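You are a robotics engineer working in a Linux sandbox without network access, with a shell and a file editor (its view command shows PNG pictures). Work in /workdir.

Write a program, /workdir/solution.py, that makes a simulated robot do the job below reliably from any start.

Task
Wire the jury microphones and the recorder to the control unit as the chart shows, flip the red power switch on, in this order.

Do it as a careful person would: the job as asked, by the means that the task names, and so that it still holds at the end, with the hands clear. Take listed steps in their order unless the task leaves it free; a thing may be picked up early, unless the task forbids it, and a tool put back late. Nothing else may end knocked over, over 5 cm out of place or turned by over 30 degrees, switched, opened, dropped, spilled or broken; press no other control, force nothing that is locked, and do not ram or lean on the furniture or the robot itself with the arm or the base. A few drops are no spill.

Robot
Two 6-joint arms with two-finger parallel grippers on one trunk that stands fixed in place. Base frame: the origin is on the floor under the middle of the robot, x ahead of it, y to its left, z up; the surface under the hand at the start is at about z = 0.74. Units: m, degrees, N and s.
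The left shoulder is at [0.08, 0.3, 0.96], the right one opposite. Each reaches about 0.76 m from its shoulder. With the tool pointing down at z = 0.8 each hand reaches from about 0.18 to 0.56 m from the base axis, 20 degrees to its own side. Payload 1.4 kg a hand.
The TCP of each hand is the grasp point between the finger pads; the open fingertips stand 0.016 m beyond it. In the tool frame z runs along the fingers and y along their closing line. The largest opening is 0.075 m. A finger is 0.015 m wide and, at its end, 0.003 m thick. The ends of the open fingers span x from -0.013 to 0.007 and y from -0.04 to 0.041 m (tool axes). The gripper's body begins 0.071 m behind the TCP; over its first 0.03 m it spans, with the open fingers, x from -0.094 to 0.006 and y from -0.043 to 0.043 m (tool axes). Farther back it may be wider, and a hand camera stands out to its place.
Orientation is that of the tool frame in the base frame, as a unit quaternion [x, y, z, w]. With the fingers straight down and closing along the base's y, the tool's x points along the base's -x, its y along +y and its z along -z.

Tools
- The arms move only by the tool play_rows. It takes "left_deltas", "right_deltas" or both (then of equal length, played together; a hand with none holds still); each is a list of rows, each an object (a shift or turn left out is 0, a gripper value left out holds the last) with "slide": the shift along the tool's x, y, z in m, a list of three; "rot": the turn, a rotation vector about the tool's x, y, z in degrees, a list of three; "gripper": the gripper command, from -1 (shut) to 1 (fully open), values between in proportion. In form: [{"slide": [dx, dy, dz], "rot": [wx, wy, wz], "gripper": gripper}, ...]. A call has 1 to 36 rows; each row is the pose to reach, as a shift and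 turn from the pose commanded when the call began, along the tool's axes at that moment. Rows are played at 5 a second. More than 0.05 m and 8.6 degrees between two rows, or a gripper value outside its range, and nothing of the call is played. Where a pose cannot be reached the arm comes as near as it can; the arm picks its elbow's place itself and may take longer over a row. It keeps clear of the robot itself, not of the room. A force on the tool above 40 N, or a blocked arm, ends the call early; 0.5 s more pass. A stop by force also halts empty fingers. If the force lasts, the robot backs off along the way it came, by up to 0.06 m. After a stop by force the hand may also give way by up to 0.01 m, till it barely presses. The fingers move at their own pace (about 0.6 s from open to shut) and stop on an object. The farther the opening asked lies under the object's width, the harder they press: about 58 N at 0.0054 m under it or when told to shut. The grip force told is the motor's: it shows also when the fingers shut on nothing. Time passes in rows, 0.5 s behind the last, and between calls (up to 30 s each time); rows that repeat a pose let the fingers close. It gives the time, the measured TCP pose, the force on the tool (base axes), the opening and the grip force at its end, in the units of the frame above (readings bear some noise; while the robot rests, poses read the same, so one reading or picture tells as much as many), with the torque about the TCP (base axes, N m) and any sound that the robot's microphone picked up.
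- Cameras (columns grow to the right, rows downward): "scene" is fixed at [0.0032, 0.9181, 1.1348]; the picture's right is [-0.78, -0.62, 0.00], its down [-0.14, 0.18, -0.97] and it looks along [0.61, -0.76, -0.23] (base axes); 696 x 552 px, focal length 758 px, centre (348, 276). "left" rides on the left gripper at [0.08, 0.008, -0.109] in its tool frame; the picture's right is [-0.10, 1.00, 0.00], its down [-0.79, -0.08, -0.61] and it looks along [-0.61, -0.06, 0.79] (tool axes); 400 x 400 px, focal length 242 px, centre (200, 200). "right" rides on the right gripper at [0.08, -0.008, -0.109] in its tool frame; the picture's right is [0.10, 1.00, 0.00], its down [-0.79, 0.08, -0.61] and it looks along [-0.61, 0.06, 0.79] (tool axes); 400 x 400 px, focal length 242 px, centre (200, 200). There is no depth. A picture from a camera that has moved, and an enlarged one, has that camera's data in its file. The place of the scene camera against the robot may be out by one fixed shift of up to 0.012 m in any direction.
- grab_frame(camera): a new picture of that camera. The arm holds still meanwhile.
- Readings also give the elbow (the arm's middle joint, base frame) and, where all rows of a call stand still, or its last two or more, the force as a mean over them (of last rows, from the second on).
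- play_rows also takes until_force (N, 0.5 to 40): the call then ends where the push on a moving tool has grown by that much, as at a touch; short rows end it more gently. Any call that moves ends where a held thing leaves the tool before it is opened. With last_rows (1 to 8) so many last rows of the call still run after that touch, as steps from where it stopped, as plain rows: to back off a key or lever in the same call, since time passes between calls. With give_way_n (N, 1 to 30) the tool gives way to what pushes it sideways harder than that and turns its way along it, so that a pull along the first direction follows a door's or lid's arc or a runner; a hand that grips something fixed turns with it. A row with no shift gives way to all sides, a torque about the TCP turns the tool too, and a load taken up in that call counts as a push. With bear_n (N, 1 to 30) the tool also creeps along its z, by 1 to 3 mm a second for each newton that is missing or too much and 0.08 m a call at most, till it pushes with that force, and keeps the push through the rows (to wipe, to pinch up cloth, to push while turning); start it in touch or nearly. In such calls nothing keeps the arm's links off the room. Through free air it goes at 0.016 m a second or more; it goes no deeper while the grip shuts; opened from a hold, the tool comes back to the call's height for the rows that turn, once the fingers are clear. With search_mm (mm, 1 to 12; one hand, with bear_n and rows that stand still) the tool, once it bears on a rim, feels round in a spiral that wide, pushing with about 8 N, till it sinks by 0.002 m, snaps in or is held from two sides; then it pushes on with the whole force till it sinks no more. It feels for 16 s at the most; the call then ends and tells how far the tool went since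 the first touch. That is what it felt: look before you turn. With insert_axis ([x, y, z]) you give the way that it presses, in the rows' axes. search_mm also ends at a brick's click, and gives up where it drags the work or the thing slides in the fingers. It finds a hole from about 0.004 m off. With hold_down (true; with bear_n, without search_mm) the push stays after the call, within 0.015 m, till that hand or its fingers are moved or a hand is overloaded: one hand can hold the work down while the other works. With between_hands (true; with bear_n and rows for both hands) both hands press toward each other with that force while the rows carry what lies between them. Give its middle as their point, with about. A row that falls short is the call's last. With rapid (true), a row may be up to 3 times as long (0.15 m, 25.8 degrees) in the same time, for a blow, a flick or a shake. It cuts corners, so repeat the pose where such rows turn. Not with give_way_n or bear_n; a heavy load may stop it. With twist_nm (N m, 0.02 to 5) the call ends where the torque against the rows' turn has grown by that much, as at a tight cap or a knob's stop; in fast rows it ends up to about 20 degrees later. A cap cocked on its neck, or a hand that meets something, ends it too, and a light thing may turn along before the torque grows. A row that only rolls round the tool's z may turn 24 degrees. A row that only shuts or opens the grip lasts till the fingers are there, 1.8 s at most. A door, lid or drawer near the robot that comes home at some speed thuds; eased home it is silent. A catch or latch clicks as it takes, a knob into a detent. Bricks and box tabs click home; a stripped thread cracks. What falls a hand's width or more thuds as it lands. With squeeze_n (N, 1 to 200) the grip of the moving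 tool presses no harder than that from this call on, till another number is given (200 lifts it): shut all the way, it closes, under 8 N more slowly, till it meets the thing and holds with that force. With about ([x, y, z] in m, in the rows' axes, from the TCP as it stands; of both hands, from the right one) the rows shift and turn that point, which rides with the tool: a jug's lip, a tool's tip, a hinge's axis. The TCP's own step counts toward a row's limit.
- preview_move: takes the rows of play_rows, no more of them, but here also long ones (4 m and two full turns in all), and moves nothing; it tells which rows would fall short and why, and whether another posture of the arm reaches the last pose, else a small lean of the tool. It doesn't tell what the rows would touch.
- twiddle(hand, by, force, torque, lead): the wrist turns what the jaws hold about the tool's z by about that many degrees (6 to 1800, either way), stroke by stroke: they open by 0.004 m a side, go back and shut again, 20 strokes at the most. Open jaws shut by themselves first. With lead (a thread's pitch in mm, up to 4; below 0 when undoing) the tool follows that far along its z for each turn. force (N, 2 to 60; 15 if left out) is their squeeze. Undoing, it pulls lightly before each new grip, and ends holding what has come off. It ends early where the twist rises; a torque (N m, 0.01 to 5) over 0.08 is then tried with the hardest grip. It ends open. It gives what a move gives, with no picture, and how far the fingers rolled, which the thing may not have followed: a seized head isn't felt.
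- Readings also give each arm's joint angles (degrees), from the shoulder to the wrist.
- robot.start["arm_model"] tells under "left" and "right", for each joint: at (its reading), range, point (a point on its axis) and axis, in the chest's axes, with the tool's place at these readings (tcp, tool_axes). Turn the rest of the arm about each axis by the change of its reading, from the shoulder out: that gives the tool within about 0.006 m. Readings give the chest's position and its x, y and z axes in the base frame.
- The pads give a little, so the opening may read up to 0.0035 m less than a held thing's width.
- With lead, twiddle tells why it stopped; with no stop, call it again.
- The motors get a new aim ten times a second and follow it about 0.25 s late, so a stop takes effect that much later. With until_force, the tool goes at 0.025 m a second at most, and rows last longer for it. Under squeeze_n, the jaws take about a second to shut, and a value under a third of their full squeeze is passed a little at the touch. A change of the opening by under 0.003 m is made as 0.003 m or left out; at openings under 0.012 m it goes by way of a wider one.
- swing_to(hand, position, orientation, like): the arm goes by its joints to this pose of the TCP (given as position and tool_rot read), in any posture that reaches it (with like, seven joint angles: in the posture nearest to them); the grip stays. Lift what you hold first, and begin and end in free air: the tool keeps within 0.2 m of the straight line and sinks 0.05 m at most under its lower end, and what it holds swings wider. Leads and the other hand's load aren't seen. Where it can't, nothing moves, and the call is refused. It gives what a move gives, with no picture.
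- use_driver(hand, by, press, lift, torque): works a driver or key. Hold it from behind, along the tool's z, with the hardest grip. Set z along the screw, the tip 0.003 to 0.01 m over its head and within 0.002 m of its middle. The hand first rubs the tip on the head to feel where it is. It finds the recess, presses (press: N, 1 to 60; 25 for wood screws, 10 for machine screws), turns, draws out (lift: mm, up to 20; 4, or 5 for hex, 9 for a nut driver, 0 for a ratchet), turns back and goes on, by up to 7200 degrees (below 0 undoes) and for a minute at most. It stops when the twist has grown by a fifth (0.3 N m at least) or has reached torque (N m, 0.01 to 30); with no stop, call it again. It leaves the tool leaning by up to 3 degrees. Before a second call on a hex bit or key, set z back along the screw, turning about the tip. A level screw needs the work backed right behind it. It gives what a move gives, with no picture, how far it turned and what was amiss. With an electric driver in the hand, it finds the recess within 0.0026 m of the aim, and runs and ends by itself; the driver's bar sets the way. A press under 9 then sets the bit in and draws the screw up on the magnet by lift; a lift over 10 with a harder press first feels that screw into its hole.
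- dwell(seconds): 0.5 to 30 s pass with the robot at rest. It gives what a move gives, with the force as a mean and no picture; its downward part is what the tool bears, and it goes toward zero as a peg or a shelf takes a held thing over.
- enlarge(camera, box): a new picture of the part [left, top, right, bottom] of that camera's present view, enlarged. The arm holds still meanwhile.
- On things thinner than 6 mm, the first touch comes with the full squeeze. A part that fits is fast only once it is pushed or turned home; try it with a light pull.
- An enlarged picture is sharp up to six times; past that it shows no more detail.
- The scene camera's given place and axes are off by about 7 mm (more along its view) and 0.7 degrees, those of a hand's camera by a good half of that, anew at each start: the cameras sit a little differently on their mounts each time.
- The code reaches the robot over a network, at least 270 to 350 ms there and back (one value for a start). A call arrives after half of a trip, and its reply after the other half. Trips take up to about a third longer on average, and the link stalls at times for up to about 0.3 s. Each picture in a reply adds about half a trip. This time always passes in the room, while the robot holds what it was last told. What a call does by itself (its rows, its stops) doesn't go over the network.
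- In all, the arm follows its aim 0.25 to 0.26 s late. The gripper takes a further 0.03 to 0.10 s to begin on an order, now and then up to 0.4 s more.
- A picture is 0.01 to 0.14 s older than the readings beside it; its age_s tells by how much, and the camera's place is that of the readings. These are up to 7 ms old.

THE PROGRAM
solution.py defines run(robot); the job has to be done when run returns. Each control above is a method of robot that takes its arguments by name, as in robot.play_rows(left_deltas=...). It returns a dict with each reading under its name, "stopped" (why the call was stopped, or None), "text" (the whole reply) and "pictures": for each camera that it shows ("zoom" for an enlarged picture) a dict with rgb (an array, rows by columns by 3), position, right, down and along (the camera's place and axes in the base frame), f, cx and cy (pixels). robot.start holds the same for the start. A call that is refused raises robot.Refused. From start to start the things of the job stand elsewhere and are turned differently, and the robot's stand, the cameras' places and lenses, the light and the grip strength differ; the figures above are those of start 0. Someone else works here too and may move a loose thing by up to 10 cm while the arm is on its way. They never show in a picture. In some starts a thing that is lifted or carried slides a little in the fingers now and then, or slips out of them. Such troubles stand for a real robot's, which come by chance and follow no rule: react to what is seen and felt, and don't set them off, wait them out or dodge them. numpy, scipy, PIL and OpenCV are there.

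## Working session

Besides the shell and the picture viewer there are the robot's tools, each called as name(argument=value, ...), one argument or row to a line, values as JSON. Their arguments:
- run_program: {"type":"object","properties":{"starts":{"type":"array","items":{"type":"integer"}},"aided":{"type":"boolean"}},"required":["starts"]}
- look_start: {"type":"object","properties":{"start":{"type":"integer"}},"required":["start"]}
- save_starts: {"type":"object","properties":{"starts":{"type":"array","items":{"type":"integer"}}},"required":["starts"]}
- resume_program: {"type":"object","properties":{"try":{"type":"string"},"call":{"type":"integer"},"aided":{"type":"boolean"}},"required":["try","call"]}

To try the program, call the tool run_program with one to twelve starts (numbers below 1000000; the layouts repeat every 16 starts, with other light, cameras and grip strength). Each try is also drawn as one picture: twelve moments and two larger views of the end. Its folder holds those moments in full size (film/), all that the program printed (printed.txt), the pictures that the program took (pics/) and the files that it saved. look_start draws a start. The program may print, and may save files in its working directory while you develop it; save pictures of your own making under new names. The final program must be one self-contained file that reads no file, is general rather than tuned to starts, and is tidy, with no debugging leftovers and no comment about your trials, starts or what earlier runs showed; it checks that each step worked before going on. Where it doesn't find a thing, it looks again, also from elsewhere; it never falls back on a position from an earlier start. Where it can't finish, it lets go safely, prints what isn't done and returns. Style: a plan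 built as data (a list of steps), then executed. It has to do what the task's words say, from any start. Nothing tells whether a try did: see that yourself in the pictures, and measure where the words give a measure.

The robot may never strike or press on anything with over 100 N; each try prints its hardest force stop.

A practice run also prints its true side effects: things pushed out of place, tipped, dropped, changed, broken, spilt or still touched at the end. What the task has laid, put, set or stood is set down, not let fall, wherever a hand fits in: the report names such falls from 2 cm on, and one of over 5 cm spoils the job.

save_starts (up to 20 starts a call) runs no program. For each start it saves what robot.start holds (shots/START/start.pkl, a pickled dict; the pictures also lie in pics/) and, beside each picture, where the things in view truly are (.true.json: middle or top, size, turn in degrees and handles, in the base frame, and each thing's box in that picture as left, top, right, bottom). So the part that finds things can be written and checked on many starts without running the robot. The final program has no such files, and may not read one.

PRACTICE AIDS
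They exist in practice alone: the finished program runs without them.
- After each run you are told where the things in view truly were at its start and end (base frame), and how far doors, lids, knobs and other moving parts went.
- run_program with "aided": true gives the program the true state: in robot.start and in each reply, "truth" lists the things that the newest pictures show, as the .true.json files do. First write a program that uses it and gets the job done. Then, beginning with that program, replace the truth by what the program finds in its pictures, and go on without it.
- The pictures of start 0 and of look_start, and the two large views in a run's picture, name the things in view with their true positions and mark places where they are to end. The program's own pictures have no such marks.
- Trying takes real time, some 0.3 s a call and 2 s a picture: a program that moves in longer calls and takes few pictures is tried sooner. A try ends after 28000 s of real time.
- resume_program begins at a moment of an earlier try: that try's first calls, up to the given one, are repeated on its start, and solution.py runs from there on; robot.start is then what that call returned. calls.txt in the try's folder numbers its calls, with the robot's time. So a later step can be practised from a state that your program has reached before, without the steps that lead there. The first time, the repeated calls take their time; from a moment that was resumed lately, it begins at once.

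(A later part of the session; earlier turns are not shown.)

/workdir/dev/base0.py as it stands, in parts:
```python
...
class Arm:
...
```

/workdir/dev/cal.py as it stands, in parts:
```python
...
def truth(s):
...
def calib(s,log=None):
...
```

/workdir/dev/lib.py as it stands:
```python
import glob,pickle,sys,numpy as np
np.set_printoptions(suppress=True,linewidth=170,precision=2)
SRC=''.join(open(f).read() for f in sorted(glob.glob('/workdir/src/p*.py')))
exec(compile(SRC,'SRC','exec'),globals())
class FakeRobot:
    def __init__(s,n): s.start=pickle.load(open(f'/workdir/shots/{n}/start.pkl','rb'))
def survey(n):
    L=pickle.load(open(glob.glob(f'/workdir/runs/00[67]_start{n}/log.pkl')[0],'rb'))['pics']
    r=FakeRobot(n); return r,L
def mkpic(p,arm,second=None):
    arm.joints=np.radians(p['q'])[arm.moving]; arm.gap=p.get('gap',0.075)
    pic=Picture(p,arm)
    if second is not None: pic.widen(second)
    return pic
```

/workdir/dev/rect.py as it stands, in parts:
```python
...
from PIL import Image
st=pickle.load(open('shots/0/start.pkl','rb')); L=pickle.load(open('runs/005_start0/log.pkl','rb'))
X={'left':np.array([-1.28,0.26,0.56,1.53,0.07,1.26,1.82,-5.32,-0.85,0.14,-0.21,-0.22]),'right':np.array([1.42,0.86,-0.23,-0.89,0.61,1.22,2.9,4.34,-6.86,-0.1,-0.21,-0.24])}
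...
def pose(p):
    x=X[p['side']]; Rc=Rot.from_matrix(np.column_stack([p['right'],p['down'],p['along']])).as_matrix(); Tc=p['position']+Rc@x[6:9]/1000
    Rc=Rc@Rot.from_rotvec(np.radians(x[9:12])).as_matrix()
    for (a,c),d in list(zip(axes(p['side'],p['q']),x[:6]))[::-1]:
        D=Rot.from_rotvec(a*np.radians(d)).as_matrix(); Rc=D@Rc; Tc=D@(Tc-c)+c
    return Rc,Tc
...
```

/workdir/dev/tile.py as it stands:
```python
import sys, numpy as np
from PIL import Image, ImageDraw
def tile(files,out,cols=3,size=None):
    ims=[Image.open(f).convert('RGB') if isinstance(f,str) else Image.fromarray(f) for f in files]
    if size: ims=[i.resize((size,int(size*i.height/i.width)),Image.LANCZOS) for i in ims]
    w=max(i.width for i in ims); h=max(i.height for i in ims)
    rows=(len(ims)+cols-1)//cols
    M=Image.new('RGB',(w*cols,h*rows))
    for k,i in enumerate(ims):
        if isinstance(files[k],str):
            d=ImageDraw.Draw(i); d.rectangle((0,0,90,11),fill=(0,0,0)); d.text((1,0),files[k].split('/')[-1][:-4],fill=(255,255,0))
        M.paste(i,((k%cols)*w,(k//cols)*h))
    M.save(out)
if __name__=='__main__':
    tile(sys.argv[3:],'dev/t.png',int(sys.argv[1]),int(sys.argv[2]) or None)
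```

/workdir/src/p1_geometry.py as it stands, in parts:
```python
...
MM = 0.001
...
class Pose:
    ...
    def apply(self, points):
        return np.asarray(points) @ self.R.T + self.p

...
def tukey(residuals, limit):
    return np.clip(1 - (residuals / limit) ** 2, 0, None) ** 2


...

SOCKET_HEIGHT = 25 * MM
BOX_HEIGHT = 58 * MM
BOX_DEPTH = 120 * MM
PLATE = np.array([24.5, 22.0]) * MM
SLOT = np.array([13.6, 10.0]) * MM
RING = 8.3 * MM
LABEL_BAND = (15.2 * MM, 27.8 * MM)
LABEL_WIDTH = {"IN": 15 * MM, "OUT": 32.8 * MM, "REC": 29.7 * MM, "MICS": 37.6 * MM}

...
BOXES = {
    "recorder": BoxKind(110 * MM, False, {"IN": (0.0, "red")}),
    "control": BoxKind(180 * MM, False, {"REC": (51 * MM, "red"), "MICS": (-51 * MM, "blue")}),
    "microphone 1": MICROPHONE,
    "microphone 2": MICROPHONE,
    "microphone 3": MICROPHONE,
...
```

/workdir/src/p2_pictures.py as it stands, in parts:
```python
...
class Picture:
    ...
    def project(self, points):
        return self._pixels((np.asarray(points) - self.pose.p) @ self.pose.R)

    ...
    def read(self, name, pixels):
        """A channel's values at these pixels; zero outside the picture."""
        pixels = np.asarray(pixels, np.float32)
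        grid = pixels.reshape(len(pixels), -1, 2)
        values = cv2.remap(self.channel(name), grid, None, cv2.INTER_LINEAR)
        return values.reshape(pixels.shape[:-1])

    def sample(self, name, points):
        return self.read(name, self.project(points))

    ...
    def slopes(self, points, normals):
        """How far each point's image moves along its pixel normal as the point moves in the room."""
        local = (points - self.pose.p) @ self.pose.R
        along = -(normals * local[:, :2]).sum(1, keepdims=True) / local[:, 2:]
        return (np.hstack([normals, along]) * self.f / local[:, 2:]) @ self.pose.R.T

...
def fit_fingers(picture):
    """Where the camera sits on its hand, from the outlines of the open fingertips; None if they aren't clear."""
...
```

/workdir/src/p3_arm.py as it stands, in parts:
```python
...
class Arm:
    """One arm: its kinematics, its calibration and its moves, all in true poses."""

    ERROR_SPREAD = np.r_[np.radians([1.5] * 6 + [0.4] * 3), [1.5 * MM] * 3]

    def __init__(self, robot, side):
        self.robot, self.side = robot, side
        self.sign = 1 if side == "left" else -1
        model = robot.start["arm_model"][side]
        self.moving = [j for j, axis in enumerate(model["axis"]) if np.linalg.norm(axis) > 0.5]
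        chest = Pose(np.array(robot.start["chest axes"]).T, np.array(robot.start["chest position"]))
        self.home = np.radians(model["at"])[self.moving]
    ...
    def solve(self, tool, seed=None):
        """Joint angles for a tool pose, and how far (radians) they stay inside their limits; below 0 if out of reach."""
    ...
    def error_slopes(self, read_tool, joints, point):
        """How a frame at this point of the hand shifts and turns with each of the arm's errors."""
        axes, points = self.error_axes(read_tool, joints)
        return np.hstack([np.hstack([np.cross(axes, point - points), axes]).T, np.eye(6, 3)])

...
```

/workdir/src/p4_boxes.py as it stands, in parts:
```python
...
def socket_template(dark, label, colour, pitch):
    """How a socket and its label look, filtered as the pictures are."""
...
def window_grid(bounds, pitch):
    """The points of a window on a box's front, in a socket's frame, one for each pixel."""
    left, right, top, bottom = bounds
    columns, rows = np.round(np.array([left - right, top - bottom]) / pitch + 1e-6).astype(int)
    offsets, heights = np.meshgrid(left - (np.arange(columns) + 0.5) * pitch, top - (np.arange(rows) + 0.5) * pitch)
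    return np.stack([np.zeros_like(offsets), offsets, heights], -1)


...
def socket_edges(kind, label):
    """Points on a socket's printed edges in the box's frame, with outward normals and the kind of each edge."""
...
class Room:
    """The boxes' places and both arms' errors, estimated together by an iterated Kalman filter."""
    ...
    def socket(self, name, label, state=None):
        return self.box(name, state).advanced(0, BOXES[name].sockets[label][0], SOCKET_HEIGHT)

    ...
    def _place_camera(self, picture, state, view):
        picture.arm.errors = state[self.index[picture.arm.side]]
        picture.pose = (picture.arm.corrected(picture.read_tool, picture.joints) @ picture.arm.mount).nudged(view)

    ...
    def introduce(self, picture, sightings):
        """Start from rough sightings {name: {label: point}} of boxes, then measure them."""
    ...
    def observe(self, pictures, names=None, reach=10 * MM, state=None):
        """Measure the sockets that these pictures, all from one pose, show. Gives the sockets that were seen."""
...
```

```bash
cd /workdir; ls src dev | head -60; cat > dev/geo.py <<'E'
sys_path=__import__('sys').path.insert(0,'dev')
import lib
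from lib import *
from cal import truth
import os
# batch fit of the printed geometry over all layouts, with the true box places as priors
def collect(s):
    r,L=survey(s); arms={k:Arm(r,k) for k in ('left','right')}; room=Room(arms); views=[]
    for side,A in arms.items():
        P=[p for p in L if p['side']==side]; A.mount=fit_fingers(mkpic(P[0],A)); pic=mkpic(P[3],A,P[4])
        if room.introduce(pic,pickle.load(open(f'dev/cache_{s}_{side}.pkl','rb'))): views.append(room.debug[:2])
    for side,A in arms.items():
        P=[p for p in L if p['side']==side]
        for k in (5,7,1):
            if room.observe([mkpic(P[k],A,P[k+1])],reach=0.02): views.append(room.debug[:2])
    return room,views
names=['plateW_dark','plateH_dark','plateW_light','plateH_light','micoff','ctloff','height']
def basis(name,loc):
    k=BOXES[name]; lab=min(k.sockets,key=lambda l:abs(k.sockets[l][0]-loc[:,1].mean())); P,N,S=socket_edges(k,lab)
    i=np.argmin(np.linalg.norm(P[None]-loc[:,None],axis=2),1); B=np.zeros((len(loc),3,7)); o=0 if k.dark else 2
    B[:,1,o]=N[i,1]*(S[i]!=0)/2; B[:,2,o+1]=N[i,2]*(S[i]!=0)/2
    if name!='recorder': B[:,1,4 if k.dark else 5]=np.sign(k.sockets[lab][0])
    B[:,2,6]=1
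    return B
D=[(s,*collect(s)) for s in range(16)]
g=np.zeros(7); X={s:np.r_[room.state,np.zeros(6*len(v))] for s,room,v in D}
for it in range(6):
    Hg=np.eye(7)/(3*MM)**2; Hg[6,6]=1/(0.5*MM)**2; bg=-Hg@g; back=[]; VE=[]
    for s,room,views in D:
        x=X[s]; n0=len(room.state); n=len(x); sp=np.r_[Arm.ERROR_SPREAD,Arm.ERROR_SPREAD,np.tile([1.,1,1],5),np.tile(Room.VIEW_SPREAD,len(views))]; mu=np.zeros(n)
        for nm,t in truth(s).items():
            if nm in room.known: i=room.index[nm]; mu[i]=t; sp[i]=[.6*MM,1*MM,0.006] if nm[0]!='m' else [2*MM,3*MM,.006]
        H=np.zeros((n+7,n+7)); H[:n,:n]=np.diag(sp**-2); b=np.r_[(mu-x)/sp**2,np.zeros(7)]
        for k,(marks,mis) in enumerate(views):
            iv=n0+6*k+np.arange(6)
            for (pic,name,loc,nor,pix,sig),m0 in zip(marks,mis):
                if len(loc)<8: continue
                room._place_camera(pic,x,x[iv]); box=room.box(name,x); B=basis(name,loc); P=box.apply(loc+B@g)
                m=((pix-pic.project(P))*nor).sum(1)/sig; sl=pic.slopes(P,nor)/sig; bv=np.hstack([-sl,np.cross(sl,P-pic.pose.p)])
                J=np.zeros((len(P),n+7)); J[:,iv]=bv; J[:,room.index[pic.arm.side]]=bv@pic.arm.error_slopes(pic.read_tool,pic.joints,pic.pose.p)
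                J[:,room.index[name]]=np.c_[sl[:,:2],np.cross(P-box.p,sl)[:,2]]; J[:,n:]=np.einsum('na,nak->nk',sl@box.R,B)
                w=tukey(m0,4); H+=J.T@(w[:,None]*J); b+=J.T@(w*m)
            VE.append(x[iv]*np.r_[[1000]*3,[57.3]*3])
        Hi=np.linalg.inv(H[:n,:n]); Hg+=H[n:,n:]-H[n:,:n]@Hi@H[:n,n:]; bg+=b[n:]-H[n:,:n]@Hi@b[:n]; back.append((s,Hi,H[:n,n:],b[:n]))
    dg=np.linalg.solve(Hg,bg); g+=dg
    for s,Hi,C,b in back: X[s]+=Hi@(b-C@dg)
print(dict(zip(names,(g*1000).round(2).tolist())),np.sqrt(np.diag(np.linalg.inv(Hg)))*1000)
print('view err',np.mean(VE,0),np.std(VE,0))
U=np.r_[[57.3]*9,[1000]*3]
for o in (0,12): a=np.array([X[s][o:o+12]*U for s in X]); print('mean',a.mean(0),'\nstd ',a.std(0))
for nm in BOXES:
    e=np.array([(X[s][room.index[nm]]-truth(s)[nm])*[1000,1000,57.3] for s,room,v in D if nm in truth(s) and nm in room.known]); print(nm,e.mean(0),e.std(0))
E
export OMP_NUM_THREADS=1 OPENBLAS_NUM_THREADS=1; time python3 dev/geo.py
```

```text
dev:
a.py
b.py
base0.py
cache_0_left.pkl
cache_0_right.pkl
cache_10_left.pkl
cache_10_right.pkl
cache_11_left.pkl
cache_11_right.pkl
cache_12_left.pkl
cache_12_right.pkl
cache_13_left.pkl
cache_13_right.pkl
cache_14_left.pkl
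cache_14_right.pkl
cache_15_left.pkl
cache_15_right.pkl
cache_1_left.pkl
cache_1_right.pkl
cache_2_left.pkl
cache_2_right.pkl
cache_3_left.pkl
cache_3_right.pkl
cache_4_left.pkl
cache_4_right.pkl
cache_5_left.pkl
cache_5_right.pkl
cache_6_left.pkl
cache_6_right.pkl
cache_7_left.pkl
cache_7_right.pkl
cache_8_left.pkl
cache_8_right.pkl
cache_9_left.pkl
cache_9_right.pkl
cal.py
kin.py
kin0.pkl
lib.py
m0.png
m1.png
m2.png
m3.png
mont.py
rect.py
sfm.py
sfm0.pkl
t.png
tile.py
tr.py

src:
p1_geometry.py
p2_pictures.py
p3_arm.py
p4_boxes.py
{'plateW_dark': -0.27, 'plateH_dark': -0.29, 'plateW_light': -0.39, 'plateH_light': -0.58, 'micoff': -0.93, 'ctloff': -0.88, 'height': -1.2} [0.01 0.02 0.02 0.02 0.02 0.03 0.35]
view err [-0.    0.01  0.02  0.   -0.03  0.01] [0.57 0.83 0.53 0.15 0.12 0.15]
mean [-0.53  0.59 -0.22  0.83 -1.01  0.15  0.07 -0.4  -0.03  0.37 -0.07  0.51] 
std  [0.48 0.61 0.47 1.94 1.11 2.27 0.16 0.23 0.2  5.15 1.13 1.03]
mean [-0.24  0.3  -0.04  0.31  0.12  0.14 -0.1  -0.37 -0.01 -0.45  0.24  0.17] 
std  [0.47 0.37 0.42 1.59 1.02 1.64 0.16 0.29 0.15 3.67 0.93 0.83]
recorder [-0.04  0.12  0.01] [0.58 0.65 0.13]
control [-0.11 -0.1   0.13] [0.63 0.27 0.34]
microphone 1 [-2.32 -1.49 -0.23] [0.55 0.68 0.05]
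microphone 2 [ 0.39 -0.61  0.06] [2.18 1.54 0.21]
microphone 3 [ 0.91 -0.93  0.02] [2.22 1.54 0.17]
real	0m17.158s
user	0m15.460s
sys	0m1.754s
```

```bash
cd /workdir; python3 - <<'E'
s=open('/workdir/src/p1_geometry.py').read()
s=s.replace('SOCKET_HEIGHT = 25 * MM','SOCKET_HEIGHT = 24 * MM').replace('[24.5, 22.0]','[24.15, 21.6]').replace('33 * MM','32 * MM').replace('51 * MM','50 * MM')
s=s.replace('[13.6, 10.0]','[13.4, 9.8]').replace('RING = 8.3','RING = 8.15').replace('(15.2 * MM, 27.8 * MM)','(14.8 * MM, 27.2 * MM)').replace('"IN": 15 * MM, "OUT": 32.8 * MM, "REC": 29.7 * MM, "MICS": 37.6 * MM','"IN": 14.8 * MM, "OUT": 32 * MM, "REC": 29.1 * MM, "MICS": 36.9 * MM')
open('/workdir/src/p1_geometry.py','w').write(s)
s=open('/workdir/src/p3_arm.py').read()
s=s.replace('np.radians([1.5] * 6 + [0.4] * 3), [1.5 * MM] * 3','np.radians([0.7] * 3 + [2.2] * 3 + [0.4] * 3), [3 * MM, 1.5 * MM, 1.5 * MM]')
open('/workdir/src/p3_arm.py','w').write(s)
E
rm dev/cache_*; export OMP_NUM_THREADS=1 OPENBLAS_NUM_THREADS=1; python3 dev/cal.py $(seq 0 15); python3 dev/geo.py
cat > dev/a.py <<'E'
sys_path=__import__('sys').path.insert(0,'dev')
from lib import *
from cal import calib
from tile import tile
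room,arms,_=calib(0)
L=pickle.load(open('runs/005_start0/log.pkl','rb')); ims=[]
for i in (1,2,4,5,13,14,16,17,18):
    pic=mkpic(L[i],arms[L[i]['side']]); seen=room.observe([pic]); marks,mis,su=room.debug; out={}
    for (pic,name,loc,nor,pix,sig),m in zip(marks,mis):
        k=BOXES[name]; lab=min(k.sockets,key=lambda l:abs(k.sockets[l][0]-loc[:,1].mean())); P,N,S=socket_edges(k,lab); box=room.box(name)
        for l,nn,mm in zip(loc,nor,m):
            j=np.argmin(np.linalg.norm(P-l,axis=1)); sl=pic.slopes(box.apply(l[None]),nn[None])[0]@(box.R@N[j])
            out.setdefault((int(S[j]!=0),*np.round(N[j,1:]).astype(int).tolist()),[]).append(mm*sig/sl*1000)
    print(L[i]['tag'],len(seen),round(su,1),' '.join('%s%.2f'%(str(k).replace(' ',''),np.median(v)) for k,v in sorted(out.items()) if k[1]*k[2]==0))
    if i in (1,13,16):
        for name,lab in sorted(seen):
            g=pic.sample('grey',room.socket(name,lab).apply(window_grid(WINDOW*[1.25,1.25,1,1],0.0002))); k=BOXES[name]
            t=socket_template(k.dark,lab,k.sockets[lab][1],0.0002); t=np.pad(t,((0,0),(21,g.shape[1]-t.shape[1]-21)))
            g=(g-g.min())/np.ptp(g)*255; ims.append(np.dstack([g,g,np.clip(128+3*t,0,255)]).astype('u1'))
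tile(ims,'dev/t.png',5)
E
python3 dev/a.py
```

```text
0 3/3 6/0 3/3 5/21 6/22 6/34 5/9 6/4 | rr(-1.3 4.5 0.3) cl(-0.5 3.4 0.8) m3(-0.1 2.7 -0.1)
1 3/4 6/3 3/5 3/11 7/5 6/5 5/3 7/1 | rr(-1.9 2.7 0.0) m2(-1.0 1.2 0.7) m3(0.0 1.7 0.5)
2 3/2 6/4 3/4 5/9 7/3 7/4 5/7 8/1 | rr(8.2 1.9 -0.4) m2(11.3 1.9 0.1) m3(12.1 2.6 -0.1)
3 3/1 6/1 3/11 4/15 3/17 7/36 6/38 7/19 | rr(-0.1 -1.2 1.0) m2(-1.2 -1.1 -0.5) m3(-1.2 -1.1 -0.6)
4 3/3 6/0 3/3 5/14 6/7 6/2 5/2 7/2 | rr(12.7 -9.3 -1.1) cl(9.4 -9.3 -1.1) m3(-0.7 -9.1 -1.3)
5 3/2 6/4 4/3 4/6 5/2 6/3 4/12 8/1 | rr(-8.0 -1.8 0.1) cl(-8.5 -1.2 -0.4) m1(-10.4 -1.9 -0.3) m2(-11.2 -1.2 -0.4) m3(-11.8 -2.4 -0.1)
6 3/3 6/1 3/6 5/7 5/2 6/2 6/1 6/3 | rr(-10.8 2.8 0.1) m2(-8.0 2.2 0.3) m3(-6.5 2.7 0.4)
7 3/2 6/3 3/1 4/12 5/1 6/54 5/48 8/21 | rr(-3.2 4.4 0.1) m2(3.7 3.6 1.0) m3(5.2 3.7 0.7)
8 3/7 6/2 3/3 3/27 5/2 4/1 4/3 7/4 | rr(-14.8 10.0 1.4) cl(-10.2 9.4 1.8) m3(2.0 8.8 1.8)
9 3/1 6/2 3/2 4/3 5/1 7/5 6/6 7/3 | rr(-4.3 1.3 0.3) m2(-1.8 0.8 0.6) m3(-1.1 1.9 0.2)
10 3/1 4/3 3/6 4/7 2/3 5/5 5/27 3/2 | rr(-4.5 -7.5 -0.5) m1(-11.1 -8.2 -0.9) m2(-13.6 -7.8 -0.8)
11 3/11 6/3 3/5 4/25 5/7 7/3 6/6 8/3 | rr(-5.3 3.9 0.5) m2(2.9 3.6 0.6) m3(4.9 4.1 0.4)
12 3/4 6/3 4/8 5/20 7/36 6/49 4/16 3/14 | rr(13.6 -18.2 -2.4) m2(-5.8 -18.0 -2.2) m3(-14.3 -19.1 -2.2)
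13 3/4 6/0 5/6 5/13 3/1 7/4 6/8 7/1 | rr(-8.1 3.3 0.6) m2(-2.2 2.8 0.8) m3(-0.7 2.2 0.8)
14 3/1 6/0 5/1 5/4 7/3 7/3 5/4 7/1 | rr(3.2 2.7 -0.1) m2(4.5 2.4 0.2) m3(5.1 2.3 0.2)
15 3/1 6/1 4/3 4/14 6/1 6/5 5/8 7/1 | rr(6.7 -6.8 -0.6) m2(-0.8 -6.6 -0.7) m3(-2.9 -6.6 -0.7)
('con', 'MICS', 1) (1, 0) -0.04±0.15 (-1, 0) -0.02±0.15 (0, 1) -0.07±0.12 (0, -1) -0.07±0.13
('con', 'REC', 1) (1, 0) -0.01±0.07 (-1, 0) -0.07±0.09 (0, 1) -0.03±0.10 (0, -1) -0.04±0.10
('mic', 'IN', 1) (1, 0) 0.02±0.15 (-1, 0) 0.03±0.13 (0, 1) 0.02±0.14 (0, -1) 0.02±0.12
('mic', 'OUT', 0) (1, 0) 0.20±0.00 (-1, 0) 0.11±0.01 (0, 1) -0.09±0.01 (0, -1) 0.21±0.00
('mic', 'OUT', 1) (1, 0) 0.02±0.13 (-1, 0) 0.00±0.12 (0, 1) 0.01±0.12 (0, -1) 0.01±0.11
('rec', 'IN', 1) (1, 0) 0.01±0.06 (-1, 0) 0.02±0.06 (0, 1) -0.01±0.05 (0, -1) -0.01±0.07
{'plateW_dark': 0.08, 'plateH_dark': 0.11, 'plateW_light': -0.05, 'plateH_light': -0.17, 'micoff': 0.04, 'ctloff': 0.09, 'height': -0.77} [0.01 0.02 0.02 0.02 0.02 0.03 0.34]
view err [ 0.01  0.01  0.02  0.   -0.03  0.01] [0.44 0.54 0.44 0.11 0.1  0.14]
mean [-0.47  0.55 -0.07  0.72 -0.98  0.23  0.05 -0.36 -0.03  0.9   0.08  0.4 ] 
std  [0.43 0.35 0.29 2.08 1.1  2.36 0.13 0.22 0.13 7.96 0.9  0.88]
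mean [-0.18  0.31  0.    0.37  0.13  0.21 -0.11 -0.34  0.   -0.12  0.14  0.04] 
std  [0.36 0.32 0.49 1.83 1.06 1.72 0.14 0.25 0.1  6.57 0.65 0.89]
recorder [-0.04  0.1   0.03] [0.25 0.42 0.2 ]
control [ 0.08 -0.02  0.18] [0.1  0.23 0.27]
microphone 1 [-1.3  -0.83 -0.09] [0.23 0.34 0.01]
microphone 2 [ 0.03 -0.77  0.05] [1.16 0.45 0.18]
microphone 3 [-0.03 -1.02 -0.02] [1.27 0.62 0.21]
mic3z 2 3.9 (0,-1,0)0.18 (0,0,-1)0.13 (0,0,1)-0.02 (0,1,0)0.26 (1,-1,0)0.01 (1,0,-1)-0.10 (1,0,1)-0.01 (1,1,0)-0.03
mic3in 1 2.9 (0,-1,0)-0.02 (0,0,-1)-0.02 (0,0,1)-0.24 (0,1,0)0.16 (1,-1,0)0.05 (1,0,-1)-0.05 (1,0,1)-0.02 (1,1,0)-0.02
mic1z 2 1.8 (0,-1,0)0.17 (0,0,-1)0.11 (0,0,1)-0.02 (0,1,0)0.26 (1,-1,0)0.01 (1,0,-1)-0.08 (1,0,1)-0.01 (1,1,0)-0.01
mic1in 1 0.9 (0,-1,0)-0.02 (0,0,-1)-0.04 (0,0,1)-0.23 (0,1,0)0.14 (1,-1,0)0.05 (1,0,-1)-0.03 (1,0,1)-0.01 (1,1,0)-0.02
recz 1 2.1 (0,-1,0)-0.04 (0,0,-1)-0.01 (0,0,1)-0.14 (0,1,0)-0.03 (1,-1,0)0.06 (1,0,-1)-0.05 (1,0,1)0.01 (1,1,0)0.01
recin 1 1.7 (0,-1,0)-0.10 (0,0,-1)-0.03 (0,0,1)-0.18 (0,1,0)-0.06 (1,-1,0)0.04 (1,0,-1)-0.01 (1,0,1)0.02 (1,1,0)0.02
ctlz 2 1.0 (1,-1,0)-0.07 (1,0,-1)-0.06 (1,0,1)-0.05 (1,1,0)-0.07
ctlmics 1 0.6 (0,-1,0)0.13 (0,0,-1)0.01 (0,0,1)-0.11 (0,1,0)0.06 (1,-1,0)-0.04 (1,0,-1)-0.03 (1,0,1)0.02 (1,1,0)-0.01
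ctlrec 1 0.3 (0,-1,0)-0.17 (0,0,-1)-0.04 (0,0,1)-0.22 (0,1,0)-0.01 (1,-1,0)0.05 (1,0,-1)-0.01 (1,0,1)0.01 (1,1,0)-0.00
```

View /workdir/dev/t.png

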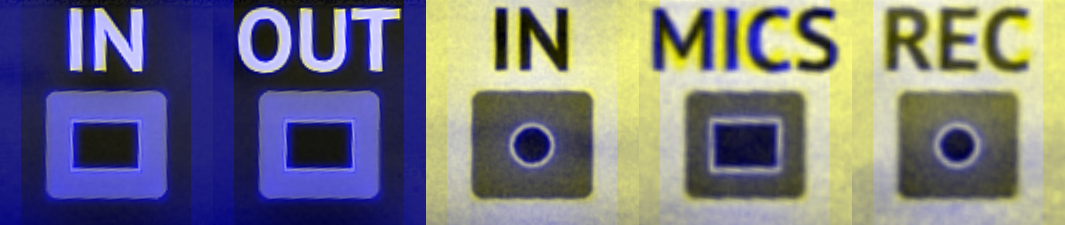

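```bash
cd /workdir; ls . src dev runs | head -120; wc -l src/*.py dev/*.py; cat src/p1_geometry.py src/p3_arm.py
```

```text
.:
dev
pics
runs
shots
solution.py
src
start0

dev:
a.py
b.py
base0.py
cache_0_left.pkl
cache_0_right.pkl
cache_10_left.pkl
cache_10_right.pkl
cache_11_left.pkl
cache_11_right.pkl
cache_12_left.pkl
cache_12_right.pkl
cache_13_left.pkl
cache_13_right.pkl
cache_14_left.pkl
cache_14_right.pkl
cache_15_left.pkl
cache_15_right.pkl
cache_1_left.pkl
cache_1_right.pkl
cache_2_left.pkl
cache_2_right.pkl
cache_3_left.pkl
cache_3_right.pkl
cache_4_left.pkl
cache_4_right.pkl
cache_5_left.pkl
cache_5_right.pkl
cache_6_left.pkl
cache_6_right.pkl
cache_7_left.pkl
cache_7_right.pkl
cache_8_left.pkl
cache_8_right.pkl
cache_9_left.pkl
cache_9_right.pkl
cal.py
geo.py
kin.py
kin0.pkl
lib.py
m0.png
m1.png
m2.png
m3.png
mont.py
rect.py
sfm.py
sfm0.pkl
t.png
tile.py
tr.py

runs:
002_start1
003_start0
004_start0
005_start0
006_start0
006_start1
006_start2
006_start3
006_start4
006_start5
006_start6
006_start7
007_start10
007_start11
007_start12
007_start13
007_start14
007_start15
007_start8
007_start9

src:
p1_geometry.py
p2_pictures.py
p3_arm.py
p4_boxes.py
  126 src/p1_geometry.py
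  197 src/p2_pictures.py
   85 src/p3_arm.py
  250 src/p4_boxes.py
   20 dev/a.py
   14 dev/b.py
   25 dev/base0.py
   49 dev/cal.py
   52 dev/geo.py
   42 dev/kin.py
   14 dev/lib.py
    8 dev/mont.py
   33 dev/rect.py
   88 dev/sfm.py
   15 dev/tile.py
    7 dev/tr.py
 1025 total
"""Wire the jury microphones and the recorder to the control unit, then switch it on.

The hand cameras do all the measuring. The printed socket plates serve as
targets for finding the boxes and for calibrating the arms; each plug is
measured on the table and again in the fingers, and is lined up with its socket
in one and the same picture before it is pushed home.
"""
import functools
import itertools
from dataclasses import dataclass

import cv2
import numpy as np
from scipy import ndimage
from scipy.spatial.transform import Rotation

MM = 0.001
TABLE = 0.74
UP = np.array([0.0, 0.0, 1.0])


# ------------------------------------------------------------------ geometry

def turn(vector):
    """The rotation matrix of a rotation vector in radians."""
    return cv2.Rodrigues(np.asarray(vector, float))[0]


def turn_vector(matrix):
    return Rotation.from_matrix(matrix).as_rotvec()


def unit(vectors):
    return vectors / np.maximum(np.linalg.norm(vectors, axis=-1, keepdims=True), 1e-12)


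def wrap(angle):
    return (angle + np.pi) % (2 * np.pi) - np.pi


@dataclass
class Pose:
    R: np.ndarray
    p: np.ndarray

    def __matmul__(self, other):
        return Pose(self.R @ other.R, self.R @ other.p + self.p)

    def inverse(self):
        return Pose(self.R.T, -self.R.T @ self.p)

    def apply(self, points):
        return np.asarray(points) @ self.R.T + self.p

    def shifted(self, shift):
        """Moved along the outer frame's axes."""
        return Pose(self.R, self.p + shift)

    def advanced(self, x=0.0, y=0.0, z=0.0):
        """Moved along its own axes."""
        return Pose(self.R, self.apply([x, y, z]))

    def nudged(self, twist):
        """Shifted by twist[:3] and turned on the spot by twist[3:]."""
        return Pose(turn(twist[3:]) @ self.R, self.p + twist[:3])

    def toward(self, other, share):
        step = turn_vector(other.R @ self.R.T)
        return self.nudged(share * np.r_[other.p - self.p, step])

    @property
    def yaw(self):
        return np.arctan2(self.R[1, 0], self.R[0, 0])


def level_pose(x, y, z, yaw):
    return Pose(turn(UP * yaw), np.array([x, y, z], float))


def screw(axis, point, angle):
    R = turn(axis * angle)
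    return Pose(R, point - R @ point)


def hand_rotation(tilt, yaw=0.0, lean=0.0):
    """Fingers down, tilted forward, leant sideways and headed by yaw (degrees)."""
    return Rotation.from_euler("yxz", [180 - tilt, lean, yaw], degrees=True).as_matrix()


def tukey(residuals, limit):
    return np.clip(1 - (residuals / limit) ** 2, 0, None) ** 2


# ---------------------------------------------------------------- the things

SOCKET_HEIGHT = 24 * MM
BOX_HEIGHT = 58 * MM
BOX_DEPTH = 120 * MM
PLATE = np.array([24.15, 21.6]) * MM
SLOT = np.array([13.4, 9.8]) * MM
RING = 8.15 * MM
LABEL_BAND = (14.8 * MM, 27.2 * MM)
LABEL_WIDTH = {"IN": 14.8 * MM, "OUT": 32 * MM, "REC": 29.1 * MM, "MICS": 36.9 * MM}


@dataclass(frozen=True)
class BoxKind:
    """A box's front: its width, its shade and its sockets as label: (offset to the left, plug colour)."""
    width: float
    dark: bool
    sockets: dict


MICROPHONE = BoxKind(125 * MM, True, {"IN": (32 * MM, "blue"), "OUT": (-32 * MM, "blue")})
BOXES = {
    "recorder": BoxKind(110 * MM, False, {"IN": (0.0, "red")}),
    "control": BoxKind(180 * MM, False, {"REC": (50 * MM, "red"), "MICS": (-50 * MM, "blue")}),
    "microphone 1": MICROPHONE,
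    "microphone 2": MICROPHONE,
    "microphone 3": MICROPHONE,
}

FINGERTIP = np.array([7.0, 0.0, 16.0]) * MM
FINGER_PROFILE = np.array([
    # tool z, forward reach (tool -x), thickness
    [16, 8, 2], [-8, 24, 6], [-20, 33, 10], [-36, 58, 19], [-50, 92, 27], [-71, 94, 32]]) * MM


# ---------------------------------------------------------------------- arms

class Arm:
    """One arm: its kinematics, its calibration and its moves, all in true poses."""

    ERROR_SPREAD = np.r_[np.radians([0.7] * 3 + [2.2] * 3 + [0.4] * 3), [3 * MM, 1.5 * MM, 1.5 * MM]]

    def __init__(self, robot, side):
        self.robot, self.side = robot, side
        self.sign = 1 if side == "left" else -1
        model = robot.start["arm_model"][side]
        self.moving = [j for j, axis in enumerate(model["axis"]) if np.linalg.norm(axis) > 0.5]
        chest = Pose(np.array(robot.start["chest axes"]).T, np.array(robot.start["chest position"]))
        self.home = np.radians(model["at"])[self.moving]
        self.limits = np.radians(model["range"])[self.moving]
        self.axes = unit(np.array(model["axis"])[self.moving] @ chest.R.T)
        self.points = chest.apply(np.array(model["point"])[self.moving])
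        self.take_readings(robot.start)
        self.home_tool = self.read_tool
        self.command = self.read_tool
        self.given_mount = self.read_tool.inverse() @ camera_pose(robot.start["pictures"][side])
        self.mount = self.given_mount
        self.errors = np.zeros(len(self.ERROR_SPREAD))

    def take_readings(self, reply):
        self.read_tool = Pose(Rotation.from_quat(reply[self.side + "_tool_rot"]).as_matrix(),
                              np.array(reply[self.side + "_position"]))
        self.joints = np.radians(reply[self.side + "_joint angles"])[self.moving]
        self.gap = reply[self.side + "_finger_gap"]
        self.force = np.array(reply[self.side + "_force"])

    def chain(self, joints):
        """The joints' axes, points on them, and the tool's pose at these angles."""
        moved = Pose(np.eye(3), np.zeros(3))
        axes, points = [], []
        for axis, point, angle in zip(self.axes, self.points, joints - self.home):
            axes.append(moved.R @ axis)
            points.append(moved.apply(point))
            moved = moved @ screw(axis, point, angle)
        return np.array(axes), np.array(points), moved @ self.home_tool

    def solve(self, tool, seed=None):
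        """Joint angles for a tool pose, and how far (radians) they stay inside their limits; below 0 if out of reach."""
        joints = (self.home if seed is None else seed).copy()
        for _ in range(40):
            axes, points, now = self.chain(joints)
            miss = np.r_[tool.p - now.p, 0.2 * turn_vector(tool.R @ now.R.T)]
            if np.linalg.norm(miss) < 0.3 * MM:
                return joints, min((joints - self.limits[:, 0]).min(), (self.limits[:, 1] - joints).min())
            slopes = np.hstack([np.cross(axes, now.p - points), 0.2 * axes]).T
            step = np.linalg.solve(slopes.T @ slopes + 1e-5 * np.eye(6), slopes.T @ miss)
            step *= min(1, 0.5 / np.abs(step).max())
            joints = np.clip(joints + step, self.limits[:, 0] - 0.1, self.limits[:, 1] + 0.1)
        return joints, -1.0

    def error_axes(self, read_tool, joints):
        """The axes about which the true hand is turned from the read one: the joints, and the mount at the fingertips."""
        axes, points, _ = self.chain(joints)
        return np.vstack([axes, read_tool.R.T]), np.vstack([points, [read_tool.apply(FINGERTIP)] * 3])

    def corrected(self, read_tool, joints):
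        pose = read_tool
        for axis, point, angle in list(zip(*self.error_axes(read_tool, joints), self.errors))[::-1]:
            pose = screw(axis, point, angle) @ pose
        return pose.shifted(self.errors[9:])

    def error_slopes(self, read_tool, joints, point):
        """How a frame at this point of the hand shifts and turns with each of the arm's errors."""
        axes, points = self.error_axes(read_tool, joints)
        return np.hstack([np.hstack([np.cross(axes, point - points), axes]).T, np.eye(6, 3)])

    @property
    def tool(self):
        return self.corrected(self.read_tool, self.joints)

    def as_read(self, tool):
        """What the readings will say when the tool is truly at this pose."""
        joints, _ = self.solve(tool, self.joints)
        joints = joints - self.errors[:6]
        read = tool
        for _ in range(2):
            read = read @ self.corrected(read, joints).inverse() @ tool
        return read
```

```bash
cd /workdir; cat src/p2_pictures.py
```

```text
# ------------------------------------------------------------------ pictures

class Picture:
    """A hand camera's picture. Its pose is the best estimate of where the camera truly was."""

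    def __init__(self, shot, arm):
        self.rgb = shot["rgb"].astype(np.float32)
        self.f = shot["f"]
        self.centre = np.array([shot["cx"], shot["cy"]]) - 0.5
        self.arm = arm
        self.gap = arm.gap
        self.joints = arm.joints.copy()
        self.read_tool = camera_pose(shot) @ arm.given_mount.inverse()
        self.pose = arm.corrected(self.read_tool, self.joints) @ arm.mount
        self._channels = {}

    def widen(self, right_half):
        """Join the neighbouring enlargement on, matching its exposure."""
        seam = np.median((self.rgb[:, -2:].mean(1) + 1) / (right_half["rgb"][:, :2].mean(1) + 1), axis=0)
        self.rgb = np.hstack([self.rgb, right_half["rgb"] * seam.astype(np.float32)])

    @property
    def tool(self):
        return self.pose @ self.arm.mount.inverse()

    def channel(self, name):
        if name not in self._channels:
            r, g, b = cv2.split(self.rgb)
            if name == "free":
                image = self._free_of_hand()
            elif name == "grey":
                image = (r + g + b) / 3
            elif name == "light":
                image = self.rgb.max(2)
            elif name == "blue":
                image = b - r
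            elif name == "red":
                image = r - g
            elif name == "is blue":
                image = (b - r > 0.33 * b + 8) & (b > 85)
            elif name == "is red":
                image = (r - np.maximum(g, b) > 0.42 * r + 8) & (r > 60)
            else:
                leads = cv2.dilate(self.channel("is blue") + self.channel("is red"), np.ones((5, 5)))
                image = self.channel("free") * (leads == 0)
            self._channels[name] = image.astype(np.float32)
        return self._channels[name]

    def _free_of_hand(self):
        mask = np.ones(self.rgb.shape[:2], np.uint8)
        to_camera = self.arm.mount.inverse()
        for part in hand_parts(self.gap, margin=0.6 * MM):
            pixels = self._pixels(to_camera.apply(part))
            cv2.fillConvexPoly(mask, cv2.convexHull(np.round(pixels).astype(np.int32)), 0)
        return mask

    def _pixels(self, local):
        return self.f * local[..., :2] / np.maximum(local[..., 2:], 5 * MM) + self.centre

    def project(self, points):
        return self._pixels((np.asarray(points) - self.pose.p) @ self.pose.R)

    def scale(self, points):
        """Pixels per metre at these points."""
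        return self.f / np.maximum((np.asarray(points) - self.pose.p) @ self.pose.R[:, 2], 5 * MM)

    def read(self, name, pixels):
        """A channel's values at these pixels; zero outside the picture."""
        pixels = np.asarray(pixels, np.float32)
        grid = pixels.reshape(len(pixels), -1, 2)
        values = cv2.remap(self.channel(name), grid, None, cv2.INTER_LINEAR)
        return values.reshape(pixels.shape[:-1])

    def sample(self, name, points):
        return self.read(name, self.project(points))

    def on_plane(self, pixels, height):
        rays = np.concatenate([(pixels - self.centre) / self.f, np.ones(pixels.shape[:-1] + (1,))], -1) @ self.pose.R.T
        return self.pose.p + rays * (height - self.pose.p[2]) / np.minimum(rays[..., 2:], -1e-3)

    def slopes(self, points, normals):
        """How far each point's image moves along its pixel normal as the point moves in the room."""
        local = (points - self.pose.p) @ self.pose.R
        along = -(normals * local[:, :2]).sum(1, keepdims=True) / local[:, 2:]
        return (np.hstack([normals, along]) * self.f / local[:, 2:]) @ self.pose.R.T

    def find_edges(self, name, pixels, normals, reach, sign, length=2.0, mask="free"):
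        """Offsets along the normals to the nearest clear edge, and each edge's strength.

        sign is +1 where the channel rises along the normal, -1 where it falls, 0 for a thin light line.
        """
        steps = np.arange(-np.ceil(reach + 2), np.ceil(reach + 2) + 0.1, 0.5)
        tangents = normals[:, ::-1] * [1, -1] * np.reshape(length, (-1, 1))
        grid = (pixels[:, None, None] + steps[:, None, None] * normals[:, None, None]
                + np.linspace(-1, 1, 5)[:, None] * tangents[:, None, None])
        profile = self.read(name, grid).mean(2)
        usable = ndimage.minimum_filter1d(self.read(mask, grid).min(2), 7, axis=1) > 0.99
        sign = np.broadcast_to(sign, len(pixels))[:, None]
        rise = 2 * ndimage.gaussian_filter1d(profile, 2.0, axis=1, order=1, mode="nearest")
        line = -6 * ndimage.gaussian_filter1d(profile, 2.4, axis=1, order=2, mode="nearest")
        response = np.where(sign == 0, line, rise * sign)
        left, middle, right = response[:, :-2], response[:, 1:-1], response[:, 2:]
        steps = steps[1:-1]
        peak = (middle >= left) & (middle > right) & usable[:, 1:-1] & (np.abs(steps) <= reach)
        merit = np.where(peak, middle * (1 - 0.5 * (steps / reach) ** 2), 0)
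        rows, best = np.arange(len(pixels)), merit.argmax(1)
        left, middle, right = left[rows, best], middle[rows, best], right[rows, best]
        offset = steps[best] + 0.25 * np.clip((right - left) / np.maximum(2 * middle - left - right, 1e-6), -1, 1)
        return offset, np.where(merit[rows, best] > 0, middle, 0)

    def edge_normals(self, points, tangents, outwards):
        """Where edge points appear, and the pixel normals that point to their outer side."""
        pixels = self.project(points)
        normals = unit(self.project(points + MM * tangents) - pixels)[:, ::-1] * [1, -1]
        side = ((self.project(points + MM * outwards) - pixels) * normals).sum(1, keepdims=True)
        return pixels, normals * np.where(side < 0, -1, 1)


def camera_pose(shot):
    axes = np.column_stack([shot["right"], shot["down"], shot["along"]])
    return Pose(Rotation.from_matrix(axes).as_matrix(), np.array(shot["position"], float))


def hand_parts(gap, margin=0.0):
    """The fingers and the gripper's body as convex clouds of points in the tool frame."""
    parts = []
    for side in (-1, 1):
        rings = [[(x, side * (gap / 2 + y), z + margin) for x in (FINGERTIP[0] + margin, -reach)
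                  for y in (-margin, thickness + margin)] for z, reach, thickness in FINGER_PROFILE]
        parts += [np.array(low + high) for low, high in zip(rings, rings[1:])]
    parts.append(np.array(list(itertools.product((0.008, -0.094), (-0.05, 0.05), (-0.052, -0.1)))))
    return parts


def masked_match(image, mask, template, least=0.45):
    """Normalised correlation of a template over an image, counting only unmasked pixels."""
    def total(a, b):
        return cv2.matchTemplate(a, b, cv2.TM_CCORR)

    image = (image - image[mask > 0].mean() if mask.any() else image) * mask
    template = template - template.mean()
    ones = np.ones_like(template)
    count = np.maximum(total(mask, ones), 1)
    image_sum, template_sum = total(image, ones), total(mask, template)
    covariance = total(image, template) - image_sum * template_sum / count
    spread = (np.maximum(total(image * image, ones) - image_sum ** 2 / count, 4 * count)
              * np.maximum(total(mask, template * template) - template_sum ** 2 / count, 1e-3 * count))
    return np.where(count >= least * template.size, covariance / np.sqrt(spread), 0)


def fit_fingers(picture):
    """Where the camera sits on its hand, from the outlines of the open fingertips; None if they aren't clear."""
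    picture.pose = picture.arm.given_mount
    points, tangents, outwards, sides = [], [], [], []
    for side in (-1, 1):
        inner = FINGERTIP + [0, side * picture.gap / 2, 0]
        back = (inner + [0, side * 1.9 * MM, 0], np.array([0, side * 0.175, -1]), side, 4, 22)
        end = (inner, np.array([-1, 0, 0]), -side, 2.5, 10)
        for start, along, facing, near, far in (back, end):
            for distance in np.linspace(near, far, 10):
                points.append(start + along * distance * MM)
                tangents.append(along)
                outwards.append([0, facing, 0])
                sides.append(side)
    points, tangents, outwards, sides = map(np.array, (points, tangents, outwards, sides))

    pixels, normals = picture.edge_normals(points, tangents, outwards)
    shifts = np.stack(np.meshgrid(np.arange(-70, 71.0), np.arange(-80, 81.0)), -1).reshape(-1, 1, 2)
    found = np.zeros_like(pixels)
    for side in (-1, 1):
        mine = sides == side
        outside, inside = (picture.read("light", pixels[mine] + shifts + way * 2 * normals[mine]) for way in (1, -1))
        contrast = np.clip((outside - inside) / (outside + inside + 20), -0.1, 0.3) * (np.minimum(outside, inside) > 0)
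        found[mine] = pixels[mine] + shifts[contrast.mean(1).argmax()]
    for _ in range(5):
        slopes = np.vstack([picture.slopes(points, np.tile(axis, (len(points), 1))) for axis in np.eye(2)])
        misfit = (picture.project(points) - found).T.ravel()
        picture.pose = picture.pose.shifted(np.linalg.lstsq(slopes, misfit, rcond=None)[0])

    picture._channels["free"] = np.ones(picture.rgb.shape[:2], np.float32)
    for reach in (6, 4, 3, 2, 2):
        pixels, normals = picture.edge_normals(points, tangents, outwards)
        offset, strength = picture.find_edges("light", pixels, normals, reach, 1)
        weight = (strength > 5) * tukey(offset, reach + 0.5)
        slopes = picture.slopes(points, normals)
        slopes = np.hstack([-slopes, np.cross(slopes, points - FINGERTIP)])
        stiffness = np.diag([1e3] * 3 + [0.3 / np.radians(0.4) ** 2] * 3)
        off_given = np.r_[0, 0, 0, turn_vector(picture.pose.R @ picture.arm.given_mount.R.T)]
        step = np.linalg.solve(slopes.T @ (weight[:, None] * slopes) + stiffness,
                               slopes.T @ (weight * offset) - stiffness @ off_given)
        about_tip = Pose(turn(step[3:]), FINGERTIP - turn(step[3:]) @ FINGERTIP + step[:3])
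        picture.pose = about_tip @ picture.pose
    agreed = ((strength > 5) & (np.abs(offset) < 1)).reshape(4, -1).mean(1)
    plausible = np.linalg.norm(picture.pose.p - picture.arm.given_mount.p) < 22 * MM
    return picture.pose if agreed.min() >= 0.5 and plausible else None
```

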